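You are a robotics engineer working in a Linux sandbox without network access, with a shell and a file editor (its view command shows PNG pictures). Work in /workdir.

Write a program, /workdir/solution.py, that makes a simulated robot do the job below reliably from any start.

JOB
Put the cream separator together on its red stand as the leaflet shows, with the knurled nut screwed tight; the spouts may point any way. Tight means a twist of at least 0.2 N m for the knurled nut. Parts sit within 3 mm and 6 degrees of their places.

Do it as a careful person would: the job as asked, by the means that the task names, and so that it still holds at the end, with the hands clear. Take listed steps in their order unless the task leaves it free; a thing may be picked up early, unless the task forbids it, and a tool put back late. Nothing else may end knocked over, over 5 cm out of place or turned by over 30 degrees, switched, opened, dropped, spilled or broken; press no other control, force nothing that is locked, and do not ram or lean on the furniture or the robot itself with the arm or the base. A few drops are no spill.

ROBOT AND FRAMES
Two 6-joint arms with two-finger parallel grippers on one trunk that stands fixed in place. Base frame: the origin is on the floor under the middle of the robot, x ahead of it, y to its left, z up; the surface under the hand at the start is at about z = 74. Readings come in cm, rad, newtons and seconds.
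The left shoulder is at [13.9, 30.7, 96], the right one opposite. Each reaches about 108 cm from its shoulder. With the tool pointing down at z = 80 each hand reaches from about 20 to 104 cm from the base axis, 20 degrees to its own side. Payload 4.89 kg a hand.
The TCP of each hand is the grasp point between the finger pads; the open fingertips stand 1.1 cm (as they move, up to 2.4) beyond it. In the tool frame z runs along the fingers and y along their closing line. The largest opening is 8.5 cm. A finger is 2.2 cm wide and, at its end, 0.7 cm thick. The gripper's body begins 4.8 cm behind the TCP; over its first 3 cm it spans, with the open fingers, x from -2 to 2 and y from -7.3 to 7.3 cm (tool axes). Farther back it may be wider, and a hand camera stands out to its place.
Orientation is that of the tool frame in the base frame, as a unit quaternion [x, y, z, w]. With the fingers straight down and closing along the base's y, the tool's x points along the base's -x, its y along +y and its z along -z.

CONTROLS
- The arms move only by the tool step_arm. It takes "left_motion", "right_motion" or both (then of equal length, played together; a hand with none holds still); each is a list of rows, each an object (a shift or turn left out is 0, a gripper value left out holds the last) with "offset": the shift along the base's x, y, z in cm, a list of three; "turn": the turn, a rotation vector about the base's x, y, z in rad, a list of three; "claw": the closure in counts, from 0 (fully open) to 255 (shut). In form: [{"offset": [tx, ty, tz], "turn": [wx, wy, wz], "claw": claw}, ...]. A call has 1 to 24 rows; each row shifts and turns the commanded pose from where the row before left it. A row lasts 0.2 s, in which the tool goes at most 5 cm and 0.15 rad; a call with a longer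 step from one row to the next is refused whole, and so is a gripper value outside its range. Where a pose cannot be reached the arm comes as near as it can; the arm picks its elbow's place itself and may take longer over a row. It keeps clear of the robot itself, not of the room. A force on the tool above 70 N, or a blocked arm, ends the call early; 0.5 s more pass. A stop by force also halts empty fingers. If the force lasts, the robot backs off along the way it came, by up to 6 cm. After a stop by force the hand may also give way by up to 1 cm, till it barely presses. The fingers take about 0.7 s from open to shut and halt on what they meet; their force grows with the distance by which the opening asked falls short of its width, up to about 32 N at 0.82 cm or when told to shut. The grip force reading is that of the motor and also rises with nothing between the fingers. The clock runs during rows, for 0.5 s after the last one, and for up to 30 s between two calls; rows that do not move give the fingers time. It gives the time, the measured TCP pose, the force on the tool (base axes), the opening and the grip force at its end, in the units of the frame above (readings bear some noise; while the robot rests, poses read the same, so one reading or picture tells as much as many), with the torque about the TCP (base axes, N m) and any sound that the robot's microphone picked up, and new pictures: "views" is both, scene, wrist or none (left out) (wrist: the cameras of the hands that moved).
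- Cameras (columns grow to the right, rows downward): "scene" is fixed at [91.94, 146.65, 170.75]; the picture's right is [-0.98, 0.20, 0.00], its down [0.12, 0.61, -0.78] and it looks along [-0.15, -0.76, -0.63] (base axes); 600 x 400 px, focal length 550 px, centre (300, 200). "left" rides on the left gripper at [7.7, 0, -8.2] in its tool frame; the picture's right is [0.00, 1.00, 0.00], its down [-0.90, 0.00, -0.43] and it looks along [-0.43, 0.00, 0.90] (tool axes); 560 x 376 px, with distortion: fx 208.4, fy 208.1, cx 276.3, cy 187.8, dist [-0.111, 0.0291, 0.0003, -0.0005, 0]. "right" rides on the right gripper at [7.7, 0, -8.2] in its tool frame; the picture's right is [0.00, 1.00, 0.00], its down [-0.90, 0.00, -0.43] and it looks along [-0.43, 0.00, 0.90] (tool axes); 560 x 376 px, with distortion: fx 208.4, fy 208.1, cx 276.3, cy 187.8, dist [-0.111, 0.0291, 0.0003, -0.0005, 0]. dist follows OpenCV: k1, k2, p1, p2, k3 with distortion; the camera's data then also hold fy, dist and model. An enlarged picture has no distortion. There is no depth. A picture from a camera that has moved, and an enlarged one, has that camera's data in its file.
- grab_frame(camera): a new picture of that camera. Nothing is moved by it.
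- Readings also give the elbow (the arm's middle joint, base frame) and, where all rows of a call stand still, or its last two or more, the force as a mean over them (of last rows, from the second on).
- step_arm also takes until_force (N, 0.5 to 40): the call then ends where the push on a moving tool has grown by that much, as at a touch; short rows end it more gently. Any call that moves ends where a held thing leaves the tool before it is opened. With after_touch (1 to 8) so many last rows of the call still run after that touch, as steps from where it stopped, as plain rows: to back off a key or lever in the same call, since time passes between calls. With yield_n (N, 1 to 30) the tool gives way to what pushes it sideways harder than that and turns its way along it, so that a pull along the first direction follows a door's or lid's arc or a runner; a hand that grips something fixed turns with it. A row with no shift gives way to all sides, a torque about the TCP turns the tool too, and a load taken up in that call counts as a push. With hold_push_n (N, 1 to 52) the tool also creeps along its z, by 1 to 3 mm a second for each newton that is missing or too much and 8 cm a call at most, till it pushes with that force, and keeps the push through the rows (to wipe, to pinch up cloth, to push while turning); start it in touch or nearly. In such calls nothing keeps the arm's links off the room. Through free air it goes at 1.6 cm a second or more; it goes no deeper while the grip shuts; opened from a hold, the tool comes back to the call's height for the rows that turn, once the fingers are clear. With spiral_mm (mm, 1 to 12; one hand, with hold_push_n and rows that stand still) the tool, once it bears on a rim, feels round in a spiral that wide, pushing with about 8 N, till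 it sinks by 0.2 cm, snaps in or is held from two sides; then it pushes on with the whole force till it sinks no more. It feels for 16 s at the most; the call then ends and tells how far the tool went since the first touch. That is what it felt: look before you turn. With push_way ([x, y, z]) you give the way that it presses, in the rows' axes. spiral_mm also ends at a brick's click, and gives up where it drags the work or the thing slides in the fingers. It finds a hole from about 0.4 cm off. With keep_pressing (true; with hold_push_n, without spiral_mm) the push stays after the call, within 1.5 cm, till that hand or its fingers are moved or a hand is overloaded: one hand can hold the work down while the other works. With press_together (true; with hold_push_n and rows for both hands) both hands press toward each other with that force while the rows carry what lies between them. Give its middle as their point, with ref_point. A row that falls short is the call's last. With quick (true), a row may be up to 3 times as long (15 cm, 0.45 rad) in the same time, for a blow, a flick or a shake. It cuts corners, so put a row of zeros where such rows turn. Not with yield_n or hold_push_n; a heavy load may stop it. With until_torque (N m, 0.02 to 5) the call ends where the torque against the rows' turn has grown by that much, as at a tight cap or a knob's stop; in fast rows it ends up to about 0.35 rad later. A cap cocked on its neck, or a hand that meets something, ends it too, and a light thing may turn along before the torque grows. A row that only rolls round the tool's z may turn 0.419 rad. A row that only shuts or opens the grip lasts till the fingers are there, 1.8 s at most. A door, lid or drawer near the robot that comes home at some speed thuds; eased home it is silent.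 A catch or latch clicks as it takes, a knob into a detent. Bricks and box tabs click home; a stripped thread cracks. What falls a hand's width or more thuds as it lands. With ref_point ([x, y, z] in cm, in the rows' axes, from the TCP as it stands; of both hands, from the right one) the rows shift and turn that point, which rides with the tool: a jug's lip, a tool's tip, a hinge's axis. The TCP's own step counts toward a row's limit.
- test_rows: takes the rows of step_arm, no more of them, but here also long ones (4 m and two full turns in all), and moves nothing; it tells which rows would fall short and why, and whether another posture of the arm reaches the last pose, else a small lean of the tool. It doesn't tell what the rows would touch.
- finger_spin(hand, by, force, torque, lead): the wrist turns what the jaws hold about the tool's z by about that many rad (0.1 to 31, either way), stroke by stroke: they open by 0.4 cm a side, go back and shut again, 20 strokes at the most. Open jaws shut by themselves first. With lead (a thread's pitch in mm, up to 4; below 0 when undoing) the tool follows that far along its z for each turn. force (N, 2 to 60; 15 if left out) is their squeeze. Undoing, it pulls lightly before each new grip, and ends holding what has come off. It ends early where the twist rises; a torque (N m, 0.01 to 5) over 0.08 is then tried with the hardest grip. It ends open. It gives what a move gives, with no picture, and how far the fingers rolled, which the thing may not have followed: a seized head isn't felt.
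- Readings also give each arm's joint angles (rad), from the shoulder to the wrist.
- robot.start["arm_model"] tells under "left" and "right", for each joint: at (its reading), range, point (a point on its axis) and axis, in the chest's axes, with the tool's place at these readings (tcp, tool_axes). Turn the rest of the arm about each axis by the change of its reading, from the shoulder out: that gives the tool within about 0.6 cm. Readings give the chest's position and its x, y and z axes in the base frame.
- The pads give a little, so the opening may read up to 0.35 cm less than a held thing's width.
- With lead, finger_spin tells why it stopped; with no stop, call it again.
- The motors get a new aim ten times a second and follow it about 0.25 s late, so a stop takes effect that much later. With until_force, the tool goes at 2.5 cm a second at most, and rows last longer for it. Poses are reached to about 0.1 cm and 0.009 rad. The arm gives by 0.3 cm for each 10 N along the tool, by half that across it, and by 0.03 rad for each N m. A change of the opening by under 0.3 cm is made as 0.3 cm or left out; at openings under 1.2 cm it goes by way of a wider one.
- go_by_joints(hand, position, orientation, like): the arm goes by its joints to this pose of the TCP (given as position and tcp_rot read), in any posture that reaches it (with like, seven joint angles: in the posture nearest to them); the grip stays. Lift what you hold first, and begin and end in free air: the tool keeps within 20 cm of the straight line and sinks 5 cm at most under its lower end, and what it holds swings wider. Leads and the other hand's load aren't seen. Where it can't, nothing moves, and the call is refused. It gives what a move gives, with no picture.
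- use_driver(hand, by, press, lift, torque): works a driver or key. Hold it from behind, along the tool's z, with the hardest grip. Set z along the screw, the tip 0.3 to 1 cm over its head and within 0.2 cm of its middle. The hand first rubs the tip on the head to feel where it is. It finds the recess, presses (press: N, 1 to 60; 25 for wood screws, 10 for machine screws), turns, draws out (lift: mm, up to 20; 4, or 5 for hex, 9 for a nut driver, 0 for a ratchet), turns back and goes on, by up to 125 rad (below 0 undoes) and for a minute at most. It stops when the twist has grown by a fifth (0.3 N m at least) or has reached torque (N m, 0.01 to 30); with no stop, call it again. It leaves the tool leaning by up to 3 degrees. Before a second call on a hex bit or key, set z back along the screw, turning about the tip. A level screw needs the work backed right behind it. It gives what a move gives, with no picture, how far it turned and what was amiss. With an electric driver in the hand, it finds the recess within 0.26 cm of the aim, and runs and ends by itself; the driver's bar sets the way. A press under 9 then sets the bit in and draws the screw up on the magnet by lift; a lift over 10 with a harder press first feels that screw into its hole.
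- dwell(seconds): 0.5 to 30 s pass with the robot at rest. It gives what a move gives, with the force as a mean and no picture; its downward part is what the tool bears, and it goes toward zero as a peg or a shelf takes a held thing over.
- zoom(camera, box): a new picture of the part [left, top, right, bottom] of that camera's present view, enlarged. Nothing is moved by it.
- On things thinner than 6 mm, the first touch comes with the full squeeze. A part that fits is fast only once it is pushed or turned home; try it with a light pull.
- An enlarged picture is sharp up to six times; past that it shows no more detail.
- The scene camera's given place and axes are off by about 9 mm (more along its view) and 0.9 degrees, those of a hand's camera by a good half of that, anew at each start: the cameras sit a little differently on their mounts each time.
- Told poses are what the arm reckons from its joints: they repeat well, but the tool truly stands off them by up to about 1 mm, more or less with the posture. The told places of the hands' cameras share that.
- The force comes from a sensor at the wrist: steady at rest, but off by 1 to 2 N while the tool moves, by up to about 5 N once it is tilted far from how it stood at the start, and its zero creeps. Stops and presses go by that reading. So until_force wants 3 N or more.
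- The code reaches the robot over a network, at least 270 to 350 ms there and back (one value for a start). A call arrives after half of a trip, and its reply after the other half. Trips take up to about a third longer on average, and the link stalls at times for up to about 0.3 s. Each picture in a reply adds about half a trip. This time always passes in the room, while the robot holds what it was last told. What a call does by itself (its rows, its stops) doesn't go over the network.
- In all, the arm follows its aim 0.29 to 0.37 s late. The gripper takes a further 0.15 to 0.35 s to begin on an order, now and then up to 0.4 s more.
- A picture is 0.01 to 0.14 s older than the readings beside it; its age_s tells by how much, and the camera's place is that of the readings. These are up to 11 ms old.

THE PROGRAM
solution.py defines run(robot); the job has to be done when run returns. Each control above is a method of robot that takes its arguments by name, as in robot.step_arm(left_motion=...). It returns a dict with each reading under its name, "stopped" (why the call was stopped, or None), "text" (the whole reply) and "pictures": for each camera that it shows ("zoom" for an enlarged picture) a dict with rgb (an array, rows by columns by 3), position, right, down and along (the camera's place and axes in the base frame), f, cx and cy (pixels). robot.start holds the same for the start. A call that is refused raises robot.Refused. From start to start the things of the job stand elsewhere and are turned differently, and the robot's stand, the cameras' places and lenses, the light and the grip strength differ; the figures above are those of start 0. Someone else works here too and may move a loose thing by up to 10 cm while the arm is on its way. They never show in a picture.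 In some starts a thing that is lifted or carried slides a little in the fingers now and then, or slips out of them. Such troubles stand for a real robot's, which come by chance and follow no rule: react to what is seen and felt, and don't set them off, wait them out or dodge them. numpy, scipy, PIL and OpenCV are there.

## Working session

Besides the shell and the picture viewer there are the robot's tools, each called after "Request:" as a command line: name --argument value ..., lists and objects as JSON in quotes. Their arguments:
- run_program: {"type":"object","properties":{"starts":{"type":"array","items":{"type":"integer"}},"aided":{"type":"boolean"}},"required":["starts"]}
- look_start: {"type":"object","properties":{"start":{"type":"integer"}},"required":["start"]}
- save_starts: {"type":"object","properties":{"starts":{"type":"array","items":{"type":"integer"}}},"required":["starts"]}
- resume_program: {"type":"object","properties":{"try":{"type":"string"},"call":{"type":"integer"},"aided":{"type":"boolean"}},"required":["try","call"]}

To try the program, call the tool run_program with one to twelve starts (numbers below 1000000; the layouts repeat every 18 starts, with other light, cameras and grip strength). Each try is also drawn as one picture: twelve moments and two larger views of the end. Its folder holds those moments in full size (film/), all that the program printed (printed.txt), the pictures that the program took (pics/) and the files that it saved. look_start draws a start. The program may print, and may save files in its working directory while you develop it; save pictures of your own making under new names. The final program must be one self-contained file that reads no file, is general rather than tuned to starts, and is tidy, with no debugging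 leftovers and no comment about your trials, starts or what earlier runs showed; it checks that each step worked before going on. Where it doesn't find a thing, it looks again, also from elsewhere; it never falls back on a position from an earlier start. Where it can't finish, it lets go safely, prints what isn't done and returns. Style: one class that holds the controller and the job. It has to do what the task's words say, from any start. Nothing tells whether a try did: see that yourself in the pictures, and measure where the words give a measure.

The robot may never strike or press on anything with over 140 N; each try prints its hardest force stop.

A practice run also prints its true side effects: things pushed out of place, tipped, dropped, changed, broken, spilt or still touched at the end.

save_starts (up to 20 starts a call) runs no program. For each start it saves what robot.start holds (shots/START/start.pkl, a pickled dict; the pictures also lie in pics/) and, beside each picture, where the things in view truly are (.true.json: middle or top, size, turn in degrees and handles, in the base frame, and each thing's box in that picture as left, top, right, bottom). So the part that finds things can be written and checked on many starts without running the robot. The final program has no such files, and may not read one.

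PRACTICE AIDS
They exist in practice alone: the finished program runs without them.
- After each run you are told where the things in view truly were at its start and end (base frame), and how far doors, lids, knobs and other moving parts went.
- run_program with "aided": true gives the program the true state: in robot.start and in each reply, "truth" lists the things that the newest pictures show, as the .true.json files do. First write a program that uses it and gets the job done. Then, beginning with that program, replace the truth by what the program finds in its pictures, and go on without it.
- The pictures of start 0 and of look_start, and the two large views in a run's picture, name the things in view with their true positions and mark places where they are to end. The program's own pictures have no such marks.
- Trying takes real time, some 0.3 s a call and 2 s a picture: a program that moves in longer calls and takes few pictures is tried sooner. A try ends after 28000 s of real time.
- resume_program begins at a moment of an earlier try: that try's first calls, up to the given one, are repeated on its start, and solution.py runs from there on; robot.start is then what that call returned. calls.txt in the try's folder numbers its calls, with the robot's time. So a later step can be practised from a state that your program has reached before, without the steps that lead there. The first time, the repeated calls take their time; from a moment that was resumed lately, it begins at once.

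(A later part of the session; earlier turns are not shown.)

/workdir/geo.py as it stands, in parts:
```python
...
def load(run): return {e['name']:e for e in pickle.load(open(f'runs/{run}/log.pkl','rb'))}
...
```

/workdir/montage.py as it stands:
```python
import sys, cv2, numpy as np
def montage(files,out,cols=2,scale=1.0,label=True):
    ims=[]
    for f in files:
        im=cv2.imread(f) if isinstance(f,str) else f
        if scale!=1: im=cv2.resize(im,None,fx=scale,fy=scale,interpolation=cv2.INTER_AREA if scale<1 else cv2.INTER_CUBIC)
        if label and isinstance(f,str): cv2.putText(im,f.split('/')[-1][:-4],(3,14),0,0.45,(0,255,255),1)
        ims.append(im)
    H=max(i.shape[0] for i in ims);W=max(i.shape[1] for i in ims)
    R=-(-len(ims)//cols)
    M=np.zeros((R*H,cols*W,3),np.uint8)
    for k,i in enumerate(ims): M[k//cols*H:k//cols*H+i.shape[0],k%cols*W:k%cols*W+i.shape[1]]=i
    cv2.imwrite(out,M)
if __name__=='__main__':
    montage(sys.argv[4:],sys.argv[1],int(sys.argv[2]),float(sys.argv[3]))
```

View /workdir/tmp/a.png

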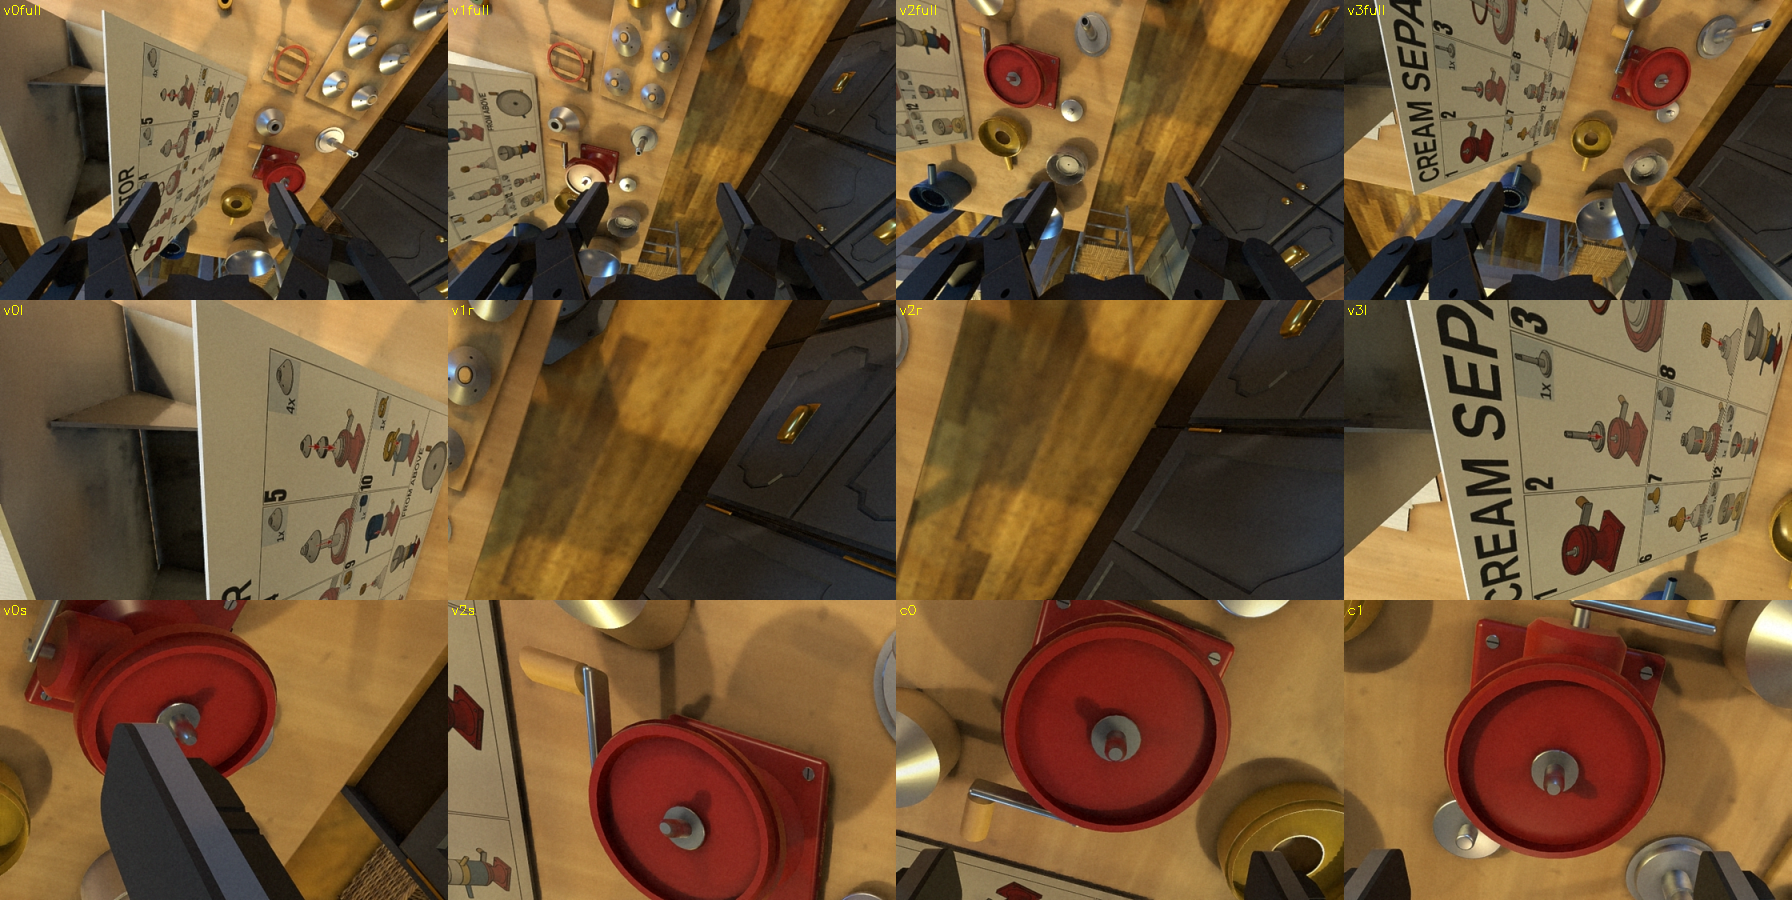

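```bash
cd /workdir && ls && cat geo.py && nproc && free -g
```

```text
devlib.py
e1.py
e2.py
e3.py
e4.py
e5.py
e6.py
geo.py
montage.py
pics
runs
shots
solution.py
start0
t1.py
t2.py
t3.py
t4.py
t5.py
tmp
import numpy as np, cv2, pickle
from scipy.spatial.transform import Rotation as Rot
from scipy.optimize import least_squares
from scipy.ndimage import map_coordinates
def load(run): return {e['name']:e for e in pickle.load(open(f'runs/{run}/log.pkl','rb'))}
def cam(p,cal=None):
    R=np.array([p['right'],p['down'],p['along']]).T; c=np.array(p['position'])
    if cal is not None: c=c+R@cal[:3]; R=R@Rot.from_rotvec(cal[3:6]).as_matrix()
    return c,R
def proj(p,X,cal=None):
    c,R=cam(p,cal); q=(X-c)@R; x=q[...,0]/q[...,2]; y=q[...,1]/q[...,2]
    if 'dist' in p:
        k1,k2,p1,p2,_=p['dist']; r2=x*x+y*y; k=1+k1*r2+k2*r2*r2
        x,y=x*k+2*p1*x*y+p2*(r2+2*x*x),y*k+p1*(r2+2*y*y)+2*p2*x*y
    return np.stack([p['cx']+p['f']*x,p['cy']+p.get('fy',p['f'])*y],-1)
def ray(p,u,v,cal=None):
    c,R=cam(p,cal); d=R@np.array([(u-p['cx'])/p['f'],(v-p['cy'])/p['f'],1]); return c,d/np.linalg.norm(d)
def tri(rays):
    A=sum(np.eye(3)-np.outer(d,d) for c,d in rays); b=sum((np.eye(3)-np.outer(d,d))@c for c,d in rays); return np.linalg.solve(A,b)
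def grads(p,s=0.8):
    if 'g' not in p:
        im=cv2.GaussianBlur(np.sqrt(p['rgb'].astype(np.float32)+8),(0,0),s)
        p['g']=(cv2.Sobel(im,-1,1,0)/8,cv2.Sobel(im,-1,0,1)/8)
    return p['g']
def samp(im,uv):
    sh=uv.shape[:-1]; m=uv.reshape(-1,2).astype(np.float32); n=len(m); pad=(-n)%1000
    m=np.vstack([m,np.zeros((pad,2),np.float32)]).reshape(-1,1000,2)
    return cv2.remap(im,m,None,cv2.INTER_LINEAR).reshape(-1,3)[:n].reshape(*sh,3)
def circ(xy,r,z,a): 
    r,z,a=np.broadcast_arrays(r,z,a); return np.stack([xy[0]+r*np.cos(a),xy[1]+r*np.sin(a),z],-1)
def normal(p,xy,r,z,a,cal):
    uv=proj(p,circ(xy,r,z,a),cal); t=proj(p,circ(xy,r,z,a+1e-3),cal)-uv; t/=np.linalg.norm(t,axis=-1,keepdims=True)
    return uv,np.stack([t[...,1],-t[...,0]],-1)
def strength(p,uv,n):
    gx,gy=grads(p); return np.linalg.norm(samp(gx,uv)*n[...,:1]+samp(gy,uv)*n[...,1:],axis=-1)
def edges(p,xy,r,z,cal,w,N=90):
    a=np.arange(N)*2*np.pi/N; uv,n=normal(p,xy,r,z,a,cal)
    s=np.arange(-w,w+.01,0.25); G=strength(p,uv[:,None]+n[:,None]*s[None,:,None],n[:,None])
    k=np.argmax(G*np.exp(-0.5*(s/w)**2*1.5),1); ok=(k>0)&(k<len(s)-1)&(G[np.arange(N),k]>0.15)
    return a[ok],(uv+n*s[k][:,None])[ok],n[ok]
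def rzmap(ps,xy,cal,rr,zz):
    a=np.arange(72)*2*np.pi/72; out=0
    for p in ps:
        uv,n=normal(p,xy,rr[None,:,None],zz[:,None,None],a[None,None,:],cal)
        G=strength(p,uv,n); T=strength(p,uv,n[...,::-1]*[1,-1])
        out=out+np.sqrt(np.clip(G-2*T,0,9)).mean(-1)
    return out/len(ps)
def draw(p,xy,circles,cal,sc=2):
    im=cv2.resize(p['rgb'][:,:,::-1].copy(),None,fx=sc,fy=sc,interpolation=cv2.INTER_CUBIC)
    for r,z in circles:
        for u in proj(p,circ(xy,r,z,np.arange(60)*np.pi/30),cal): cv2.circle(im,tuple(np.round((u+.5)*sc-.5).astype(int).tolist()),1,(0,255,0),-1)
    return im
2
               total        used        free      shared  buff/cache   available
Mem:               3           0           3           0           0           3
Swap:              0           0           0
```

```bash
cd /workdir && cat devlib.py && cat e6.py
```

```text
import numpy as np, cv2, pickle, time
from scipy.spatial.transform import Rotation as Rot
DOWN=np.diag([-1.,1,-1])
CAMP=np.array([7.7,0,-8.2]); CAMR=np.array([[0,1,0],[-0.9026,0,-0.4305],[-0.4305,0,0.9026]]).T
def Rz(a): return Rot.from_rotvec([0,0,a]).as_matrix()
def Ry(a): return Rot.from_rotvec([0,a,0]).as_matrix()
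def Rx(a): return Rot.from_rotvec([a,0,0]).as_matrix()
def ori(yaw,tilt=0): return Rz(yaw)@Ry(-tilt)@DOWN   # tilt>0: fingers point along yaw direction, camera underneath
class Dev:
    def __init__(s,robot):
        s.r=robot; s.st=robot.start; s.log=[]; s.truth=robot.start.get('truth')
    def call(s,name,**k):
        r=getattr(s.r,name)(**k)
        if 'left_position' in r: s.st=r
        return r
    def pose(s,h): return np.array(s.st[h+'_position'],float),Rot.from_quat(s.st[h+'_tcp_rot']).as_matrix()
    def move(s,h,p,R=None,step=4.5,claw=None,**k):
        p0,R0=s.pose(h)
        R=R0 if R is None else R
        d=np.array(p)-p0; w=Rot.from_matrix(R@R0.T).as_rotvec()
        n=int(max(1,np.ceil(np.linalg.norm(d)/step),np.ceil(np.linalg.norm(w)/0.14)))
        rows=[{'offset':(d/n).tolist(),'turn':(w/n).tolist()} for _ in range(n)]
        if claw is not None: rows[0]['claw']=claw
        for i in range(0,n,24):
            r=s.call('step_arm',**{h+'_motion':rows[i:i+24]},**k)
            if r['stopped']: print('STOP',r['stopped']); break
        p1,R1=s.pose(h)
        print('move',h,np.round(p,2),'err',np.round(p1-p,2),np.round(Rot.from_matrix(R1@R.T).as_rotvec(),4),'F',r[h+'_wrist_force'],'t',r['time_s'])
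        return r
    def claw(s,h,c,n=5):
        r=s.call('step_arm',**{h+'_motion':[{'claw':int(c)}]+[{}]*(n-1)})
        print('claw',c,'gap',r[h+'_finger_gap'],'f',r[h+'_grip_force'],r[h+'_wrist_force'],r['stopped'])
        return r
    def zoom(s,h,X,rad,name):
        p,R=s.pose(h); c=p+R@CAMP; q=(R@CAMR).T@(np.array(X)-c)
        x,y=q[:2]/q[2]; r2=x*x+y*y; k=1-0.111*r2+0.0291*r2*r2
        u,v=276.3+208.4*x*k,187.8+208.1*y*k; hh=max(31.4,208*rad/q[2]*k); w=hh*560/376
        box=[int(round(t)) for t in (max(0,u-w),max(0,v-hh),min(560,u+w),min(376,v+hh))]
        try: r=s.call('zoom',camera=h,box=box)
        except s.r.Refused as e: print('refused',name,box,e); return
        return s.keep(name,r['pictures']['zoom'],h)
    def frame(s,h,name):
        r=s.call('grab_frame',camera=h); return s.keep(name,r['pictures'][h],h)
    def keep(s,name,pic,h):
        cv2.imwrite(name+'.png',pic['rgb'][:,:,::-1])
        s.log.append(dict(name=name,pic=pic,hand=h,st={k:v for k,v in s.st.items() if k not in('pictures',)}))
        return pic
    def look(s,h,X,dist,yaw,tilt=0,off=0):
        """camera at dist from X, X at off rad above the optical axis"""
        R=ori(yaw,tilt); ray=(R@CAMR)@np.array([0,-np.sin(off),np.cos(off)])
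        return s.move(h,np.array(X)-ray*dist-R@CAMP,R)
    def dump(s): pickle.dump(s.log,open('log.pkl','wb'))
    def thing(s,name):
        T=s.truth if isinstance(s.truth,list) else s.truth['things']
        return [t for t in T if t['name']==name]
def tip(g):
    s=-0.1028+g/2/5.715; return 1.1+5.715*(np.sqrt(1-s*s)-0.767)
def cl(g): return int(np.clip(round(255*(1-g/8.5)),0,255))
class D2(Dev):
    def __init__(s,robot,start=0):
        super().__init__(robot); s.cmd={}; s.sc=pickle.load(open(f'/workdir/shots/{start}/start.pkl','rb'))['pictures']['scene']
    def move(s,h,p,R=None,step=4.5,claw=None,quiet=True,**k):
        p0,R0=s.cmd.get(h) or s.pose(h)
        R=R0 if R is None else R; p=np.array(p,float)
        d=p-p0; w=Rot.from_matrix(R@R0.T).as_rotvec()
        n=int(max(1,np.ceil(np.linalg.norm(d)/step),np.ceil(np.linalg.norm(w)/0.14)))
        rows=[{'offset':(d/n).tolist(),'turn':(w/n).tolist()} for _ in range(n)]
        if claw is not None: rows[0]['claw']=claw
        for i in range(0,n,24):
            r=s.call('step_arm',**{h+'_motion':rows[i:i+24]},**k)
            if r['stopped']: break
        p1,R1=s.pose(h); s.cmd[h]=(p,R)
        if r['stopped']: s.cmd[h]=(p0+d*((p1-p0)@d)/(d@d),R)
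        elif np.linalg.norm(p1-p)>0.5: s.cmd[h]=None
        if r['stopped'] or not quiet or s.cmd[h] is None: print('move',np.round(p,2),'err',np.round(p1-p,2),'F',r[h+'_wrist_force'],'gap',r[h+'_finger_gap'],(r['stopped'] or '')[:70])
        return r
    def scene(s,X,name,hw=50,show=None):
        c=s.sc
        q=np.array([c['right'],c['down'],c['along']])@(np.array(X)-c['position']); u=c['cx']+c['f']*q[0]/q[2]; v=c['cy']+c['f']*q[1]/q[2]
        r=s.call('zoom',camera='scene',box=[int(u-hw),int(v-hw*2/3),int(u+hw),int(v+hw*2/3)]); s.keep(name,r['pictures']['zoom'],'scene')
        if show and 'truth' in r:
            for t in r['truth']:
                if show in t['name'] and np.linalg.norm(np.array(t['centre'][:2])-X[:2])<7: print('  T',name,t['name'],t['centre'],t['size'],t['yaw'],t['tilt'],t['foot_top_z'])
    def weigh(s,h):
        r=s.call('dwell',seconds=1); print('weigh',r[h+'_wrist_force'],r[h+'_torque'],r[h+'_finger_gap'],r[h+'_grip_force'])
def project(p,X):
    q=(X-p['position'])@np.array([p['right'],p['down'],p['along']]).T; x=q[...,0]/q[...,2]; y=q[...,1]/q[...,2]
    if 'dist' in p:
        r2=x*x+y*y; k=1+p['dist'][0]*r2+p['dist'][1]*r2*r2; x,y=x*k,y*k
    return np.stack([p['cx']+p['f']*x,p['cy']+p['f']*y],-1)
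def find_stand(pics,z):
    g=0.5; xs=np.arange(25,115,g); ys=np.arange(-80,80,g)
    X=np.stack(np.broadcast_arrays(xs[None],ys[:,None],z),-1); s=0
    for pic in pics:
        im=cv2.remap(pic['rgb'],project(pic,X).astype(np.float32),None,cv2.INTER_LINEAR).astype(np.float32)
        red=((im[...,0]+4)/(im[...,1]+4)>2.1)&(im[...,0]>1.5*im[...,2])&(im[...,0]>40)
        k=np.hypot(*np.mgrid[-22:23,-22:23])*g
        ker=(k<5.6)/(k<5.6).sum()-0.5*((k>8)&(k<11))/((k>8)&(k<11)).sum()
        s=s+cv2.filter2D(red.astype(np.float32),-1,ker)
    i,j=np.unravel_index(s.argmax(),s.shape); return np.array([xs[j],ys[i]])
def run(robot):
    d=D2(robot); S=find_stand(robot.start['pictures'].values(),81.)
    h,o,side=('left','right',1) if S[1]>0 else ('right','left',-1)
    d.move(o,[48,-side*48,115])
    e=S-[6,side*42]; e/=np.linalg.norm(e); n=np.array([-e[1],e[0]]); yaw=np.arctan2(e[1],e[0]); full=[]
    for i,(a,b) in enumerate([(-26,19),(-26,-19),(4,-19),(4,19)]):
        c=S+a*e+b*side*n
        d.move(h,[*(c+7.7*e),106],ori(yaw))
        for nm,box in (('full',[0,0,560,376]),('l',[0,20,300,221]),('r',[260,20,560,221])):
            r=d.call('zoom',camera=h,box=box); p=d.keep(f'v{i}{nm}',r['pictures']['zoom'],h)
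            if nm=='full': full.append(p); d.log[-1]['truth']=r.get('truth')
        if i==1: S=find_stand(full,82.)
        d.zoom(h,[*S,82.5],8,f'v{i}s')
    S=find_stand(full,82.)
    for i,(dy,z) in enumerate([(-1.5,92),(1.5,92)]):
        d.move(h,[*S,106 if i==0 else z],ori(yaw+dy),step=5); d.move(h,[*S,z]); d.zoom(h,[*S,82.5],7,f'c{i}')
    d.dump(); print(S,' '*1500)
```

View /workdir/start0/pics/000_scene.png

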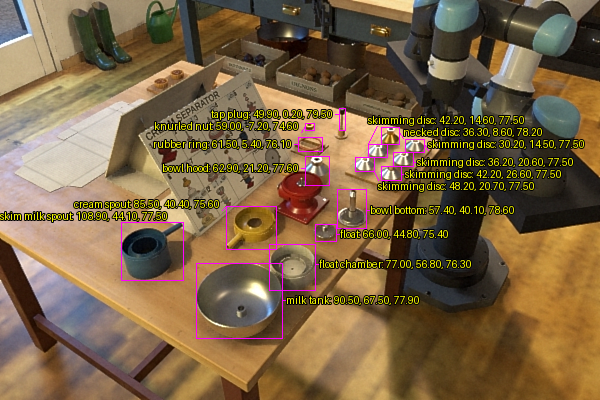

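```bash
cd /workdir && ls runs runs/009_start0 shots/0 shots/0/pics && python3 - <<'E'
import pickle,json
s=pickle.load(open('shots/0/start.pkl','rb'))
print({k:v for k,v in s.items() if k not in('pictures','text')})
print(open('shots/0/pics/000_scene.true.json').read()[:3000])
E
```

```text
runs:
002_start1
003_start4
004_start0
005_start0
006_start0
007_start0
008_start0
009_start0
009_start13
009_start15
009_start2
009_start3
009_start7

runs/009_start0:
c0.png
c1.png
calls.txt
film
film.png
log.pkl
pics
printed.txt
solution.py
v0full.png
v0l.png
v0r.png
v0s.png
v1full.png
v1l.png
v1r.png
v1s.png
v2full.png
v2l.png
v2r.png
v2s.png
v3full.png
v3l.png
v3r.png
v3s.png

shots/0:
pics
start.pkl

shots/0/pics:
000_left.json
000_left.png
000_left.true.json
000_right.json
000_right.png
000_right.true.json
000_scene.json
000_scene.png
000_scene.true.json
{'stopped': None, 'time_s': 0.0, 'left_position': [42.52, 51.11, 105.35], 'left_tcp_rot': [0.0, 1.0, 0.0, 0.0], 'left_wrist_force': [0.0, 0.0, 0.0], 'left_torque': [0.0, 0.0, 0.0], 'left_finger_gap': 8.52, 'left_grip_force': 0.0, 'left_joint angles': [-0.609, -0.321, 0.0, 2.065, 1.744, 1.571, -0.607], 'left_elbow': [-4.59, 33.79, 136.3], 'right_position': [55.84, -4.85, 108.87], 'right_tcp_rot': [0.0, 1.0, 0.0, 0.0], 'right_wrist_force': [0.0, 0.0, 0.0], 'right_torque': [0.0, 0.0, 0.0], 'right_finger_gap': 8.52, 'right_grip_force': 0.2, 'right_joint angles': [0.422, 0.279, 0.0, 1.389, 1.669, 1.571, 0.424], 'right_elbow': [16.41, -36.6, 136.89], 'chest position': [-0.0, 0.02, 96.01], 'chest axes': [[1.0, 0.0, 0.0], [0.0, 1.0, 0.0], [0.0, 0.0, 1.0]], 'arm_model': {'left': {'at': [-0.60842, -0.32149, 0.0, 2.06542, 1.74341, 1.5708, -0.60772], 'range': [[-2.96706, 2.96706], [-1.65806, 1.95477], [0.0, 0.0], [0.03491, 2.86234], [-1.15192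, 4.76475], [-2.96706, 2.96706], [-3.05433, 3.05433]], 'point': [[6.0, 42.0, 0.0], [13.89, 30.68, 0.0], [13.89, 30.68, 0.0], [-4.62, 33.75, 40.32], [27.07, 55.82, 33.57], [34.33, 45.4, 33.57], [42.53, 51.11, 23.56]], 'axis': [[0.0, 0.0, -1.0], [-0.5715, 0.8206, 0.0], [0.0, 0.0, 0.0], [-0.5715, 0.8206, 0.0], [0.5715, -0.8206, 0.0], [0.8206, 0.5715, -0.0005], [0.0004, 0.0003, 1.0]], 'slides': [False, False, False, False, False, False, False], 'tcp': [42.52, 51.11, 9.36], 'tool_axes': [[-1.0, -0.0005, 0.0004], [-0.0005, 1.0, -0.0003], [-0.0004, -0.0003, -1.0]]}, 'right': {'at': [0.42324, 0.27855, 0.0, 1.38928, 1.66801, 1.57045, 0.42324], 'range': [[-2.96706, 2.96706], [-1.65806, 1.95477], [0.0, 0.0], [0.03491, 2.86234], [-1.15192, 4.76475], [-2.96706, 2.96706], [-3.05433, 3.05433]], 'point': [[6.0, -42.0, 0.0], [0.33, -29.42, 0.0], [0.33, -29.42, 0.0], [16.37, -36.56, 40.86], [51.94, -20.54, 37.06], [46.73, -8.96, 37.06], [55.84, -4.85, 27.06]], 'axis': [[0.0, 0.0, 1.0], [-0.4107, 0.9118, 0.0], [0.0, 0.0, 0.0], [-0.4107, 0.9118, 0.0], [0.4107, -0.9118, 0.0], [-0.9118, -0.4107, 0.0], [-0.0001, 0.0003, -1.0]], 'slides': [False, False, False, False, False, False, False], 'tcp': [55.84, -4.84, 12.86], 'tool_axes': [[-1.0, 0.0001, 0.0001], [0.0001, 1.0, 0.0003], [-0.0001, 0.0003, -1.0]]}}}
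{"time_s": 0.0, "things": [{"name": "bowl bottom", "centre": [57.4, 40.1, 78.6], "size": [7.8, 7.8, 9.3], "yaw": -145.0, "tilt": 0, "foot_top_z": [74.0, 83.3], "box": [337, 189, 366, 228]}, {"name": "rubber ring", "centre": [61.5, 5.4, 76.1], "size": [7.6, 7.6, 0.3], "yaw": -134.0, "tilt": 0, "foot_top_z": [76.0, 76.3], "box": [298, 137, 322, 151]}, {"name": "skimming disc", "centre": [42.2, 26.6, 77.5], "size": [5.8, 5.7, 2.0], "yaw": -135.0, "tilt": 0, "foot_top_z": [76.4, 78.5], "box": [381, 166, 401, 180]}, {"name": "skimming disc", "centre": [36.2, 20.6, 77.5], "size": [5.8, 5.7, 2.0], "yaw": -135.0, "tilt": 0, "foot_top_z": [76.4, 78.5], "box": [393, 152, 413, 166]}, {"name": "skimming disc", "centre": [30.2, 14.5, 77.5], "size": [5.8, 5.7, 2.0], "yaw": -135.0, "tilt": 0, "foot_top_z": [76.4, 78.5], "box": [405, 139, 424, 152]}, {"name": "skimming disc", "centre": [48.2, 20.7, 77.5], "size": [5.8, 5.7, 2.0], "yaw": -135.0, "tilt": 0, "foot_top_z": [76.4, 78.5], "box": [355, 157, 374, 171]}, {"name": "skimming disc", "centre": [42.2, 14.6, 77.5], "size": [5.8, 5.7, 2.0], "yaw": -135.0, "tilt": 0, "foot_top_z": [76.4, 78.5], "box": [368, 144, 387, 157]}, {"name": "necked disc", "centre": [36.3, 8.6, 78.2], "size": [5.8, 5.7, 3.6], "yaw": -135.0, "tilt": 0, "foot_top_z": [76.4, 80.0], "box": [381, 127, 399, 144]}, {"name": "bowl hood", "centre": [62.9, 21.2, 77.6], "size": [7.2, 7.2, 7.2], "yaw": -120.0, "tilt": 0, "foot_top_z": [74.0, 81.2], "box": [305, 156, 329, 185]}, {"name": "skim milk spout", "centre": [108.9, 44.1, 77.5], "size": [17.1, 11.2, 7.1], "yaw": -140.0, "tilt": 0, "foot_top_z": [74.0, 81.1], "box": [121, 222, 183, 280]}, {"name": "cream spout", "centre": [85.5, 40.4, 75.6], "size": [16.1, 11.2, 3.3], "yaw": 42.0, "tilt": 0, "foot_top_z": [74.0, 77.3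], "box": [226, 206, 276, 249]}, {"name": "float chamber", "centre": [77.0, 56.8, 76.3], "size": [11.2, 11.2, 4.7], "yaw": -142.0, "tilt": 0, "foot_top_z": [74.0, 78.7], "box": [269, 244, 315, 290]}, {"name": "float", "centre": [66.0, 44.8, 75.4], "size": [5.6, 5.6, 2.8], "yaw": -146.0, "tilt": 0, "foot_top_z": [74.0, 76.8], "box": [315, 224, 336, 241]}, {"name": "milk tank", "centre": [90.5, 67.5, 77.9], "size": [18.0, 17.5, 7.9], "yaw": -135.0, "tilt": 0, "foot_top_z": [74.0, 81.9], "box": [196, 263, 282, 338]}, {"name": "tap plug", "centre": [49.9, 0.2, 79.5], "size": [1.8, 1.8, 9.5], "yaw": -109.0, "tilt": 0, "foot_top_z": [74.8, 84.3], "box": [339, 108, 345, 130]}, {"name": "knurled nut", "centre": [59.0, -7.2, 74.6], "size": [3.0, 2.9, 1.2], "yaw": -169.0, "tilt": 0, "foot_top_z": [74.0, 75.2], "box": [305, 123, 314, 130]}]}
```

```bash
cd /workdir && ls runs/002_start1 runs/003_start4 runs/004_start0 runs/008_start0 tmp | head -200; cat t4.py | head -80; cat t5.py | head -80
```

```text
runs/002_start1:
pics

runs/003_start4:
calls.txt
film
film.png
pics
printed.txt
solution.py
z_bottom.png
z_chamber.png
z_cream.png
z_discs.png
z_l1.png
z_l2.png
z_l3.png
z_l4.png
z_leaf.png
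z_ring.png
z_spout.png
z_stand.png
z_tank.png

runs/004_start0:
bottom6.png
bottom7.png
bottom_0.png
bottom_1.png
calls.txt
chamber_0.png
chamber_1.png
cream_0.png
cream_1.png
disc_0.png
disc_1.png
f0.png
f1.png
f2.png
f3.png
f4.png
f5.png
f6.png
f7.png
film
film.png
float_0.png
float_1.png
hood_0.png
hood_1.png
log.pkl
neck_0.png
neck_1.png
nut_0.png
nut_1.png
pics
plug_0.png
plug_1.png
printed.txt
ring_0.png
ring_1.png
skim_0.png
skim_1.png
solution.py
stand0.png
stand1.png
stand2.png
stand3.png
stand4.png
stand5.png
stand6.png
stand7.png
tank_0.png
tank_1.png

runs/008_start0:
calls.txt
chamber.png
chambers.png
cream.png
creams.png
film
film.png
log.pkl
pics
printed.txt
r1s.png
r2.png
r2s.png
r3s.png
r6.5.png
r6.9.png
r7.3.png
solution.py
tank.png
tanks.png

tmp:
a.png
b.png
cal0.npy
m0.png
m1.png
x.npy
from geo import *
import json
L=load('004_start0'); cal=np.load('tmp/cal0.npy')
def uray(p,u,v,cal=None):
    if 'dist' in p:
        K=np.array([[p['f'],0,p['cx']],[0,p['fy'],p['cy']],[0,0,1]]); x=cv2.undistortPoints(np.array([[[u,v]]],float),K,np.array(p['dist']))[0,0]
        c,R=cam(p,cal); d=R@np.r_[x,1]; return c,d/np.linalg.norm(d)
    return ray(p,u,v,cal)
def onz(r,z): return r[0]+r[1]*(z-r[0][2])/r[1][2]
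p=L['f7']['pic']
BR=onz(uray(p,322/1.5,301/1.5,cal),74.1); BL=onz(uray(p,562/1.5,302/1.5,cal),74.1); print(BR,BL,np.linalg.norm(BR-BL))
sc=pickle.load(open('shots/0/start.pkl','rb'))['pictures']['scene']
print('TR',tri([uray(p,320/1.5,478/1.5,cal),uray(sc,248,69)]),'TL',tri([uray(p,572/1.5,482/1.5,cal),uray(sc,137,136)]))
J=lambda n:json.load(open(f'runs/003_start4/pics/{n}_zoom.json'))
r=[uray(J('002'),55/1.4,313/1.4),uray(J('003'),597/1.4,22/1.4),uray(J('004'),356/1.4,537/1.4),uray(J('005'),730/1.4,324/1.4)]
BL,BR=onz(r[2],74),onz(r[3],74); e=(BR-BL)/np.linalg.norm(BR-BL); print(BL,BR,np.linalg.norm(BR-BL))
for z in (96,98,100,102,104,106): 
    a,b=onz(r[0],z),onz(r[1],z); print(z,a.round(1),b.round(1),np.linalg.norm(a-b).round(1))
sc=pickle.load(open('shots/4/start.pkl','rb'))['pictures']['scene']
print('stand',onz(uray(J('006'),262,187),82.5),'bottom check',onz(uray(J('006'),537,244),83.3))
from geo import *
from montage import montage
def find_stand(pic):
    g=0.5; xs=np.arange(25,115,g); ys=np.arange(-80,80,g)
    X=np.stack(np.broadcast_arrays(xs[None],ys[:,None],82.3),-1)
    im=cv2.remap(pic['rgb'],proj(pic,X).astype(np.float32),None,cv2.INTER_LINEAR).astype(np.float32)
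    red=((im[...,0]+4)/(im[...,1]+4)>2.1)&(im[...,0]>1.5*im[...,2])&(im[...,0]>40)
    k=np.hypot(*np.mgrid[-22:23,-22:23])*g
    ker=(k<5.6)/(k<5.6).sum()-0.5*((k>8)&(k<11))/((k>8)&(k<11)).sum()
    s=cv2.filter2D(red.astype(np.float32),-1,ker)
    i,j=np.unravel_index(s.argmax(),s.shape); s2=s.copy(); s2[max(0,i-30):i+30,max(0,j-30):j+30]=0
    return xs[j],ys[i],round(float(s.max()),2),round(float(s2.max()),2)
for s in range(18):
    d=pickle.load(open(f'shots/{s}/start.pkl','rb'))
    print(s,[find_stand(d['pictures'][c]) for c in ('scene','left','right')])
```

```bash
cd /workdir && python3 montage.py tmp/a.png 2 1.4 runs/003_start4/z_l1.png runs/003_start4/z_l2.png runs/003_start4/z_l3.png runs/003_start4/z_l4.png && python3 montage.py tmp/b.png 4 0.7 runs/004_start0/{bottom_0,ring_0,disc_0,neck_0,hood_0,nut_0,skim_0,cream_0,chamber_0,float_0,tank_0,plug_0}.png
```

```text
(no output)
```

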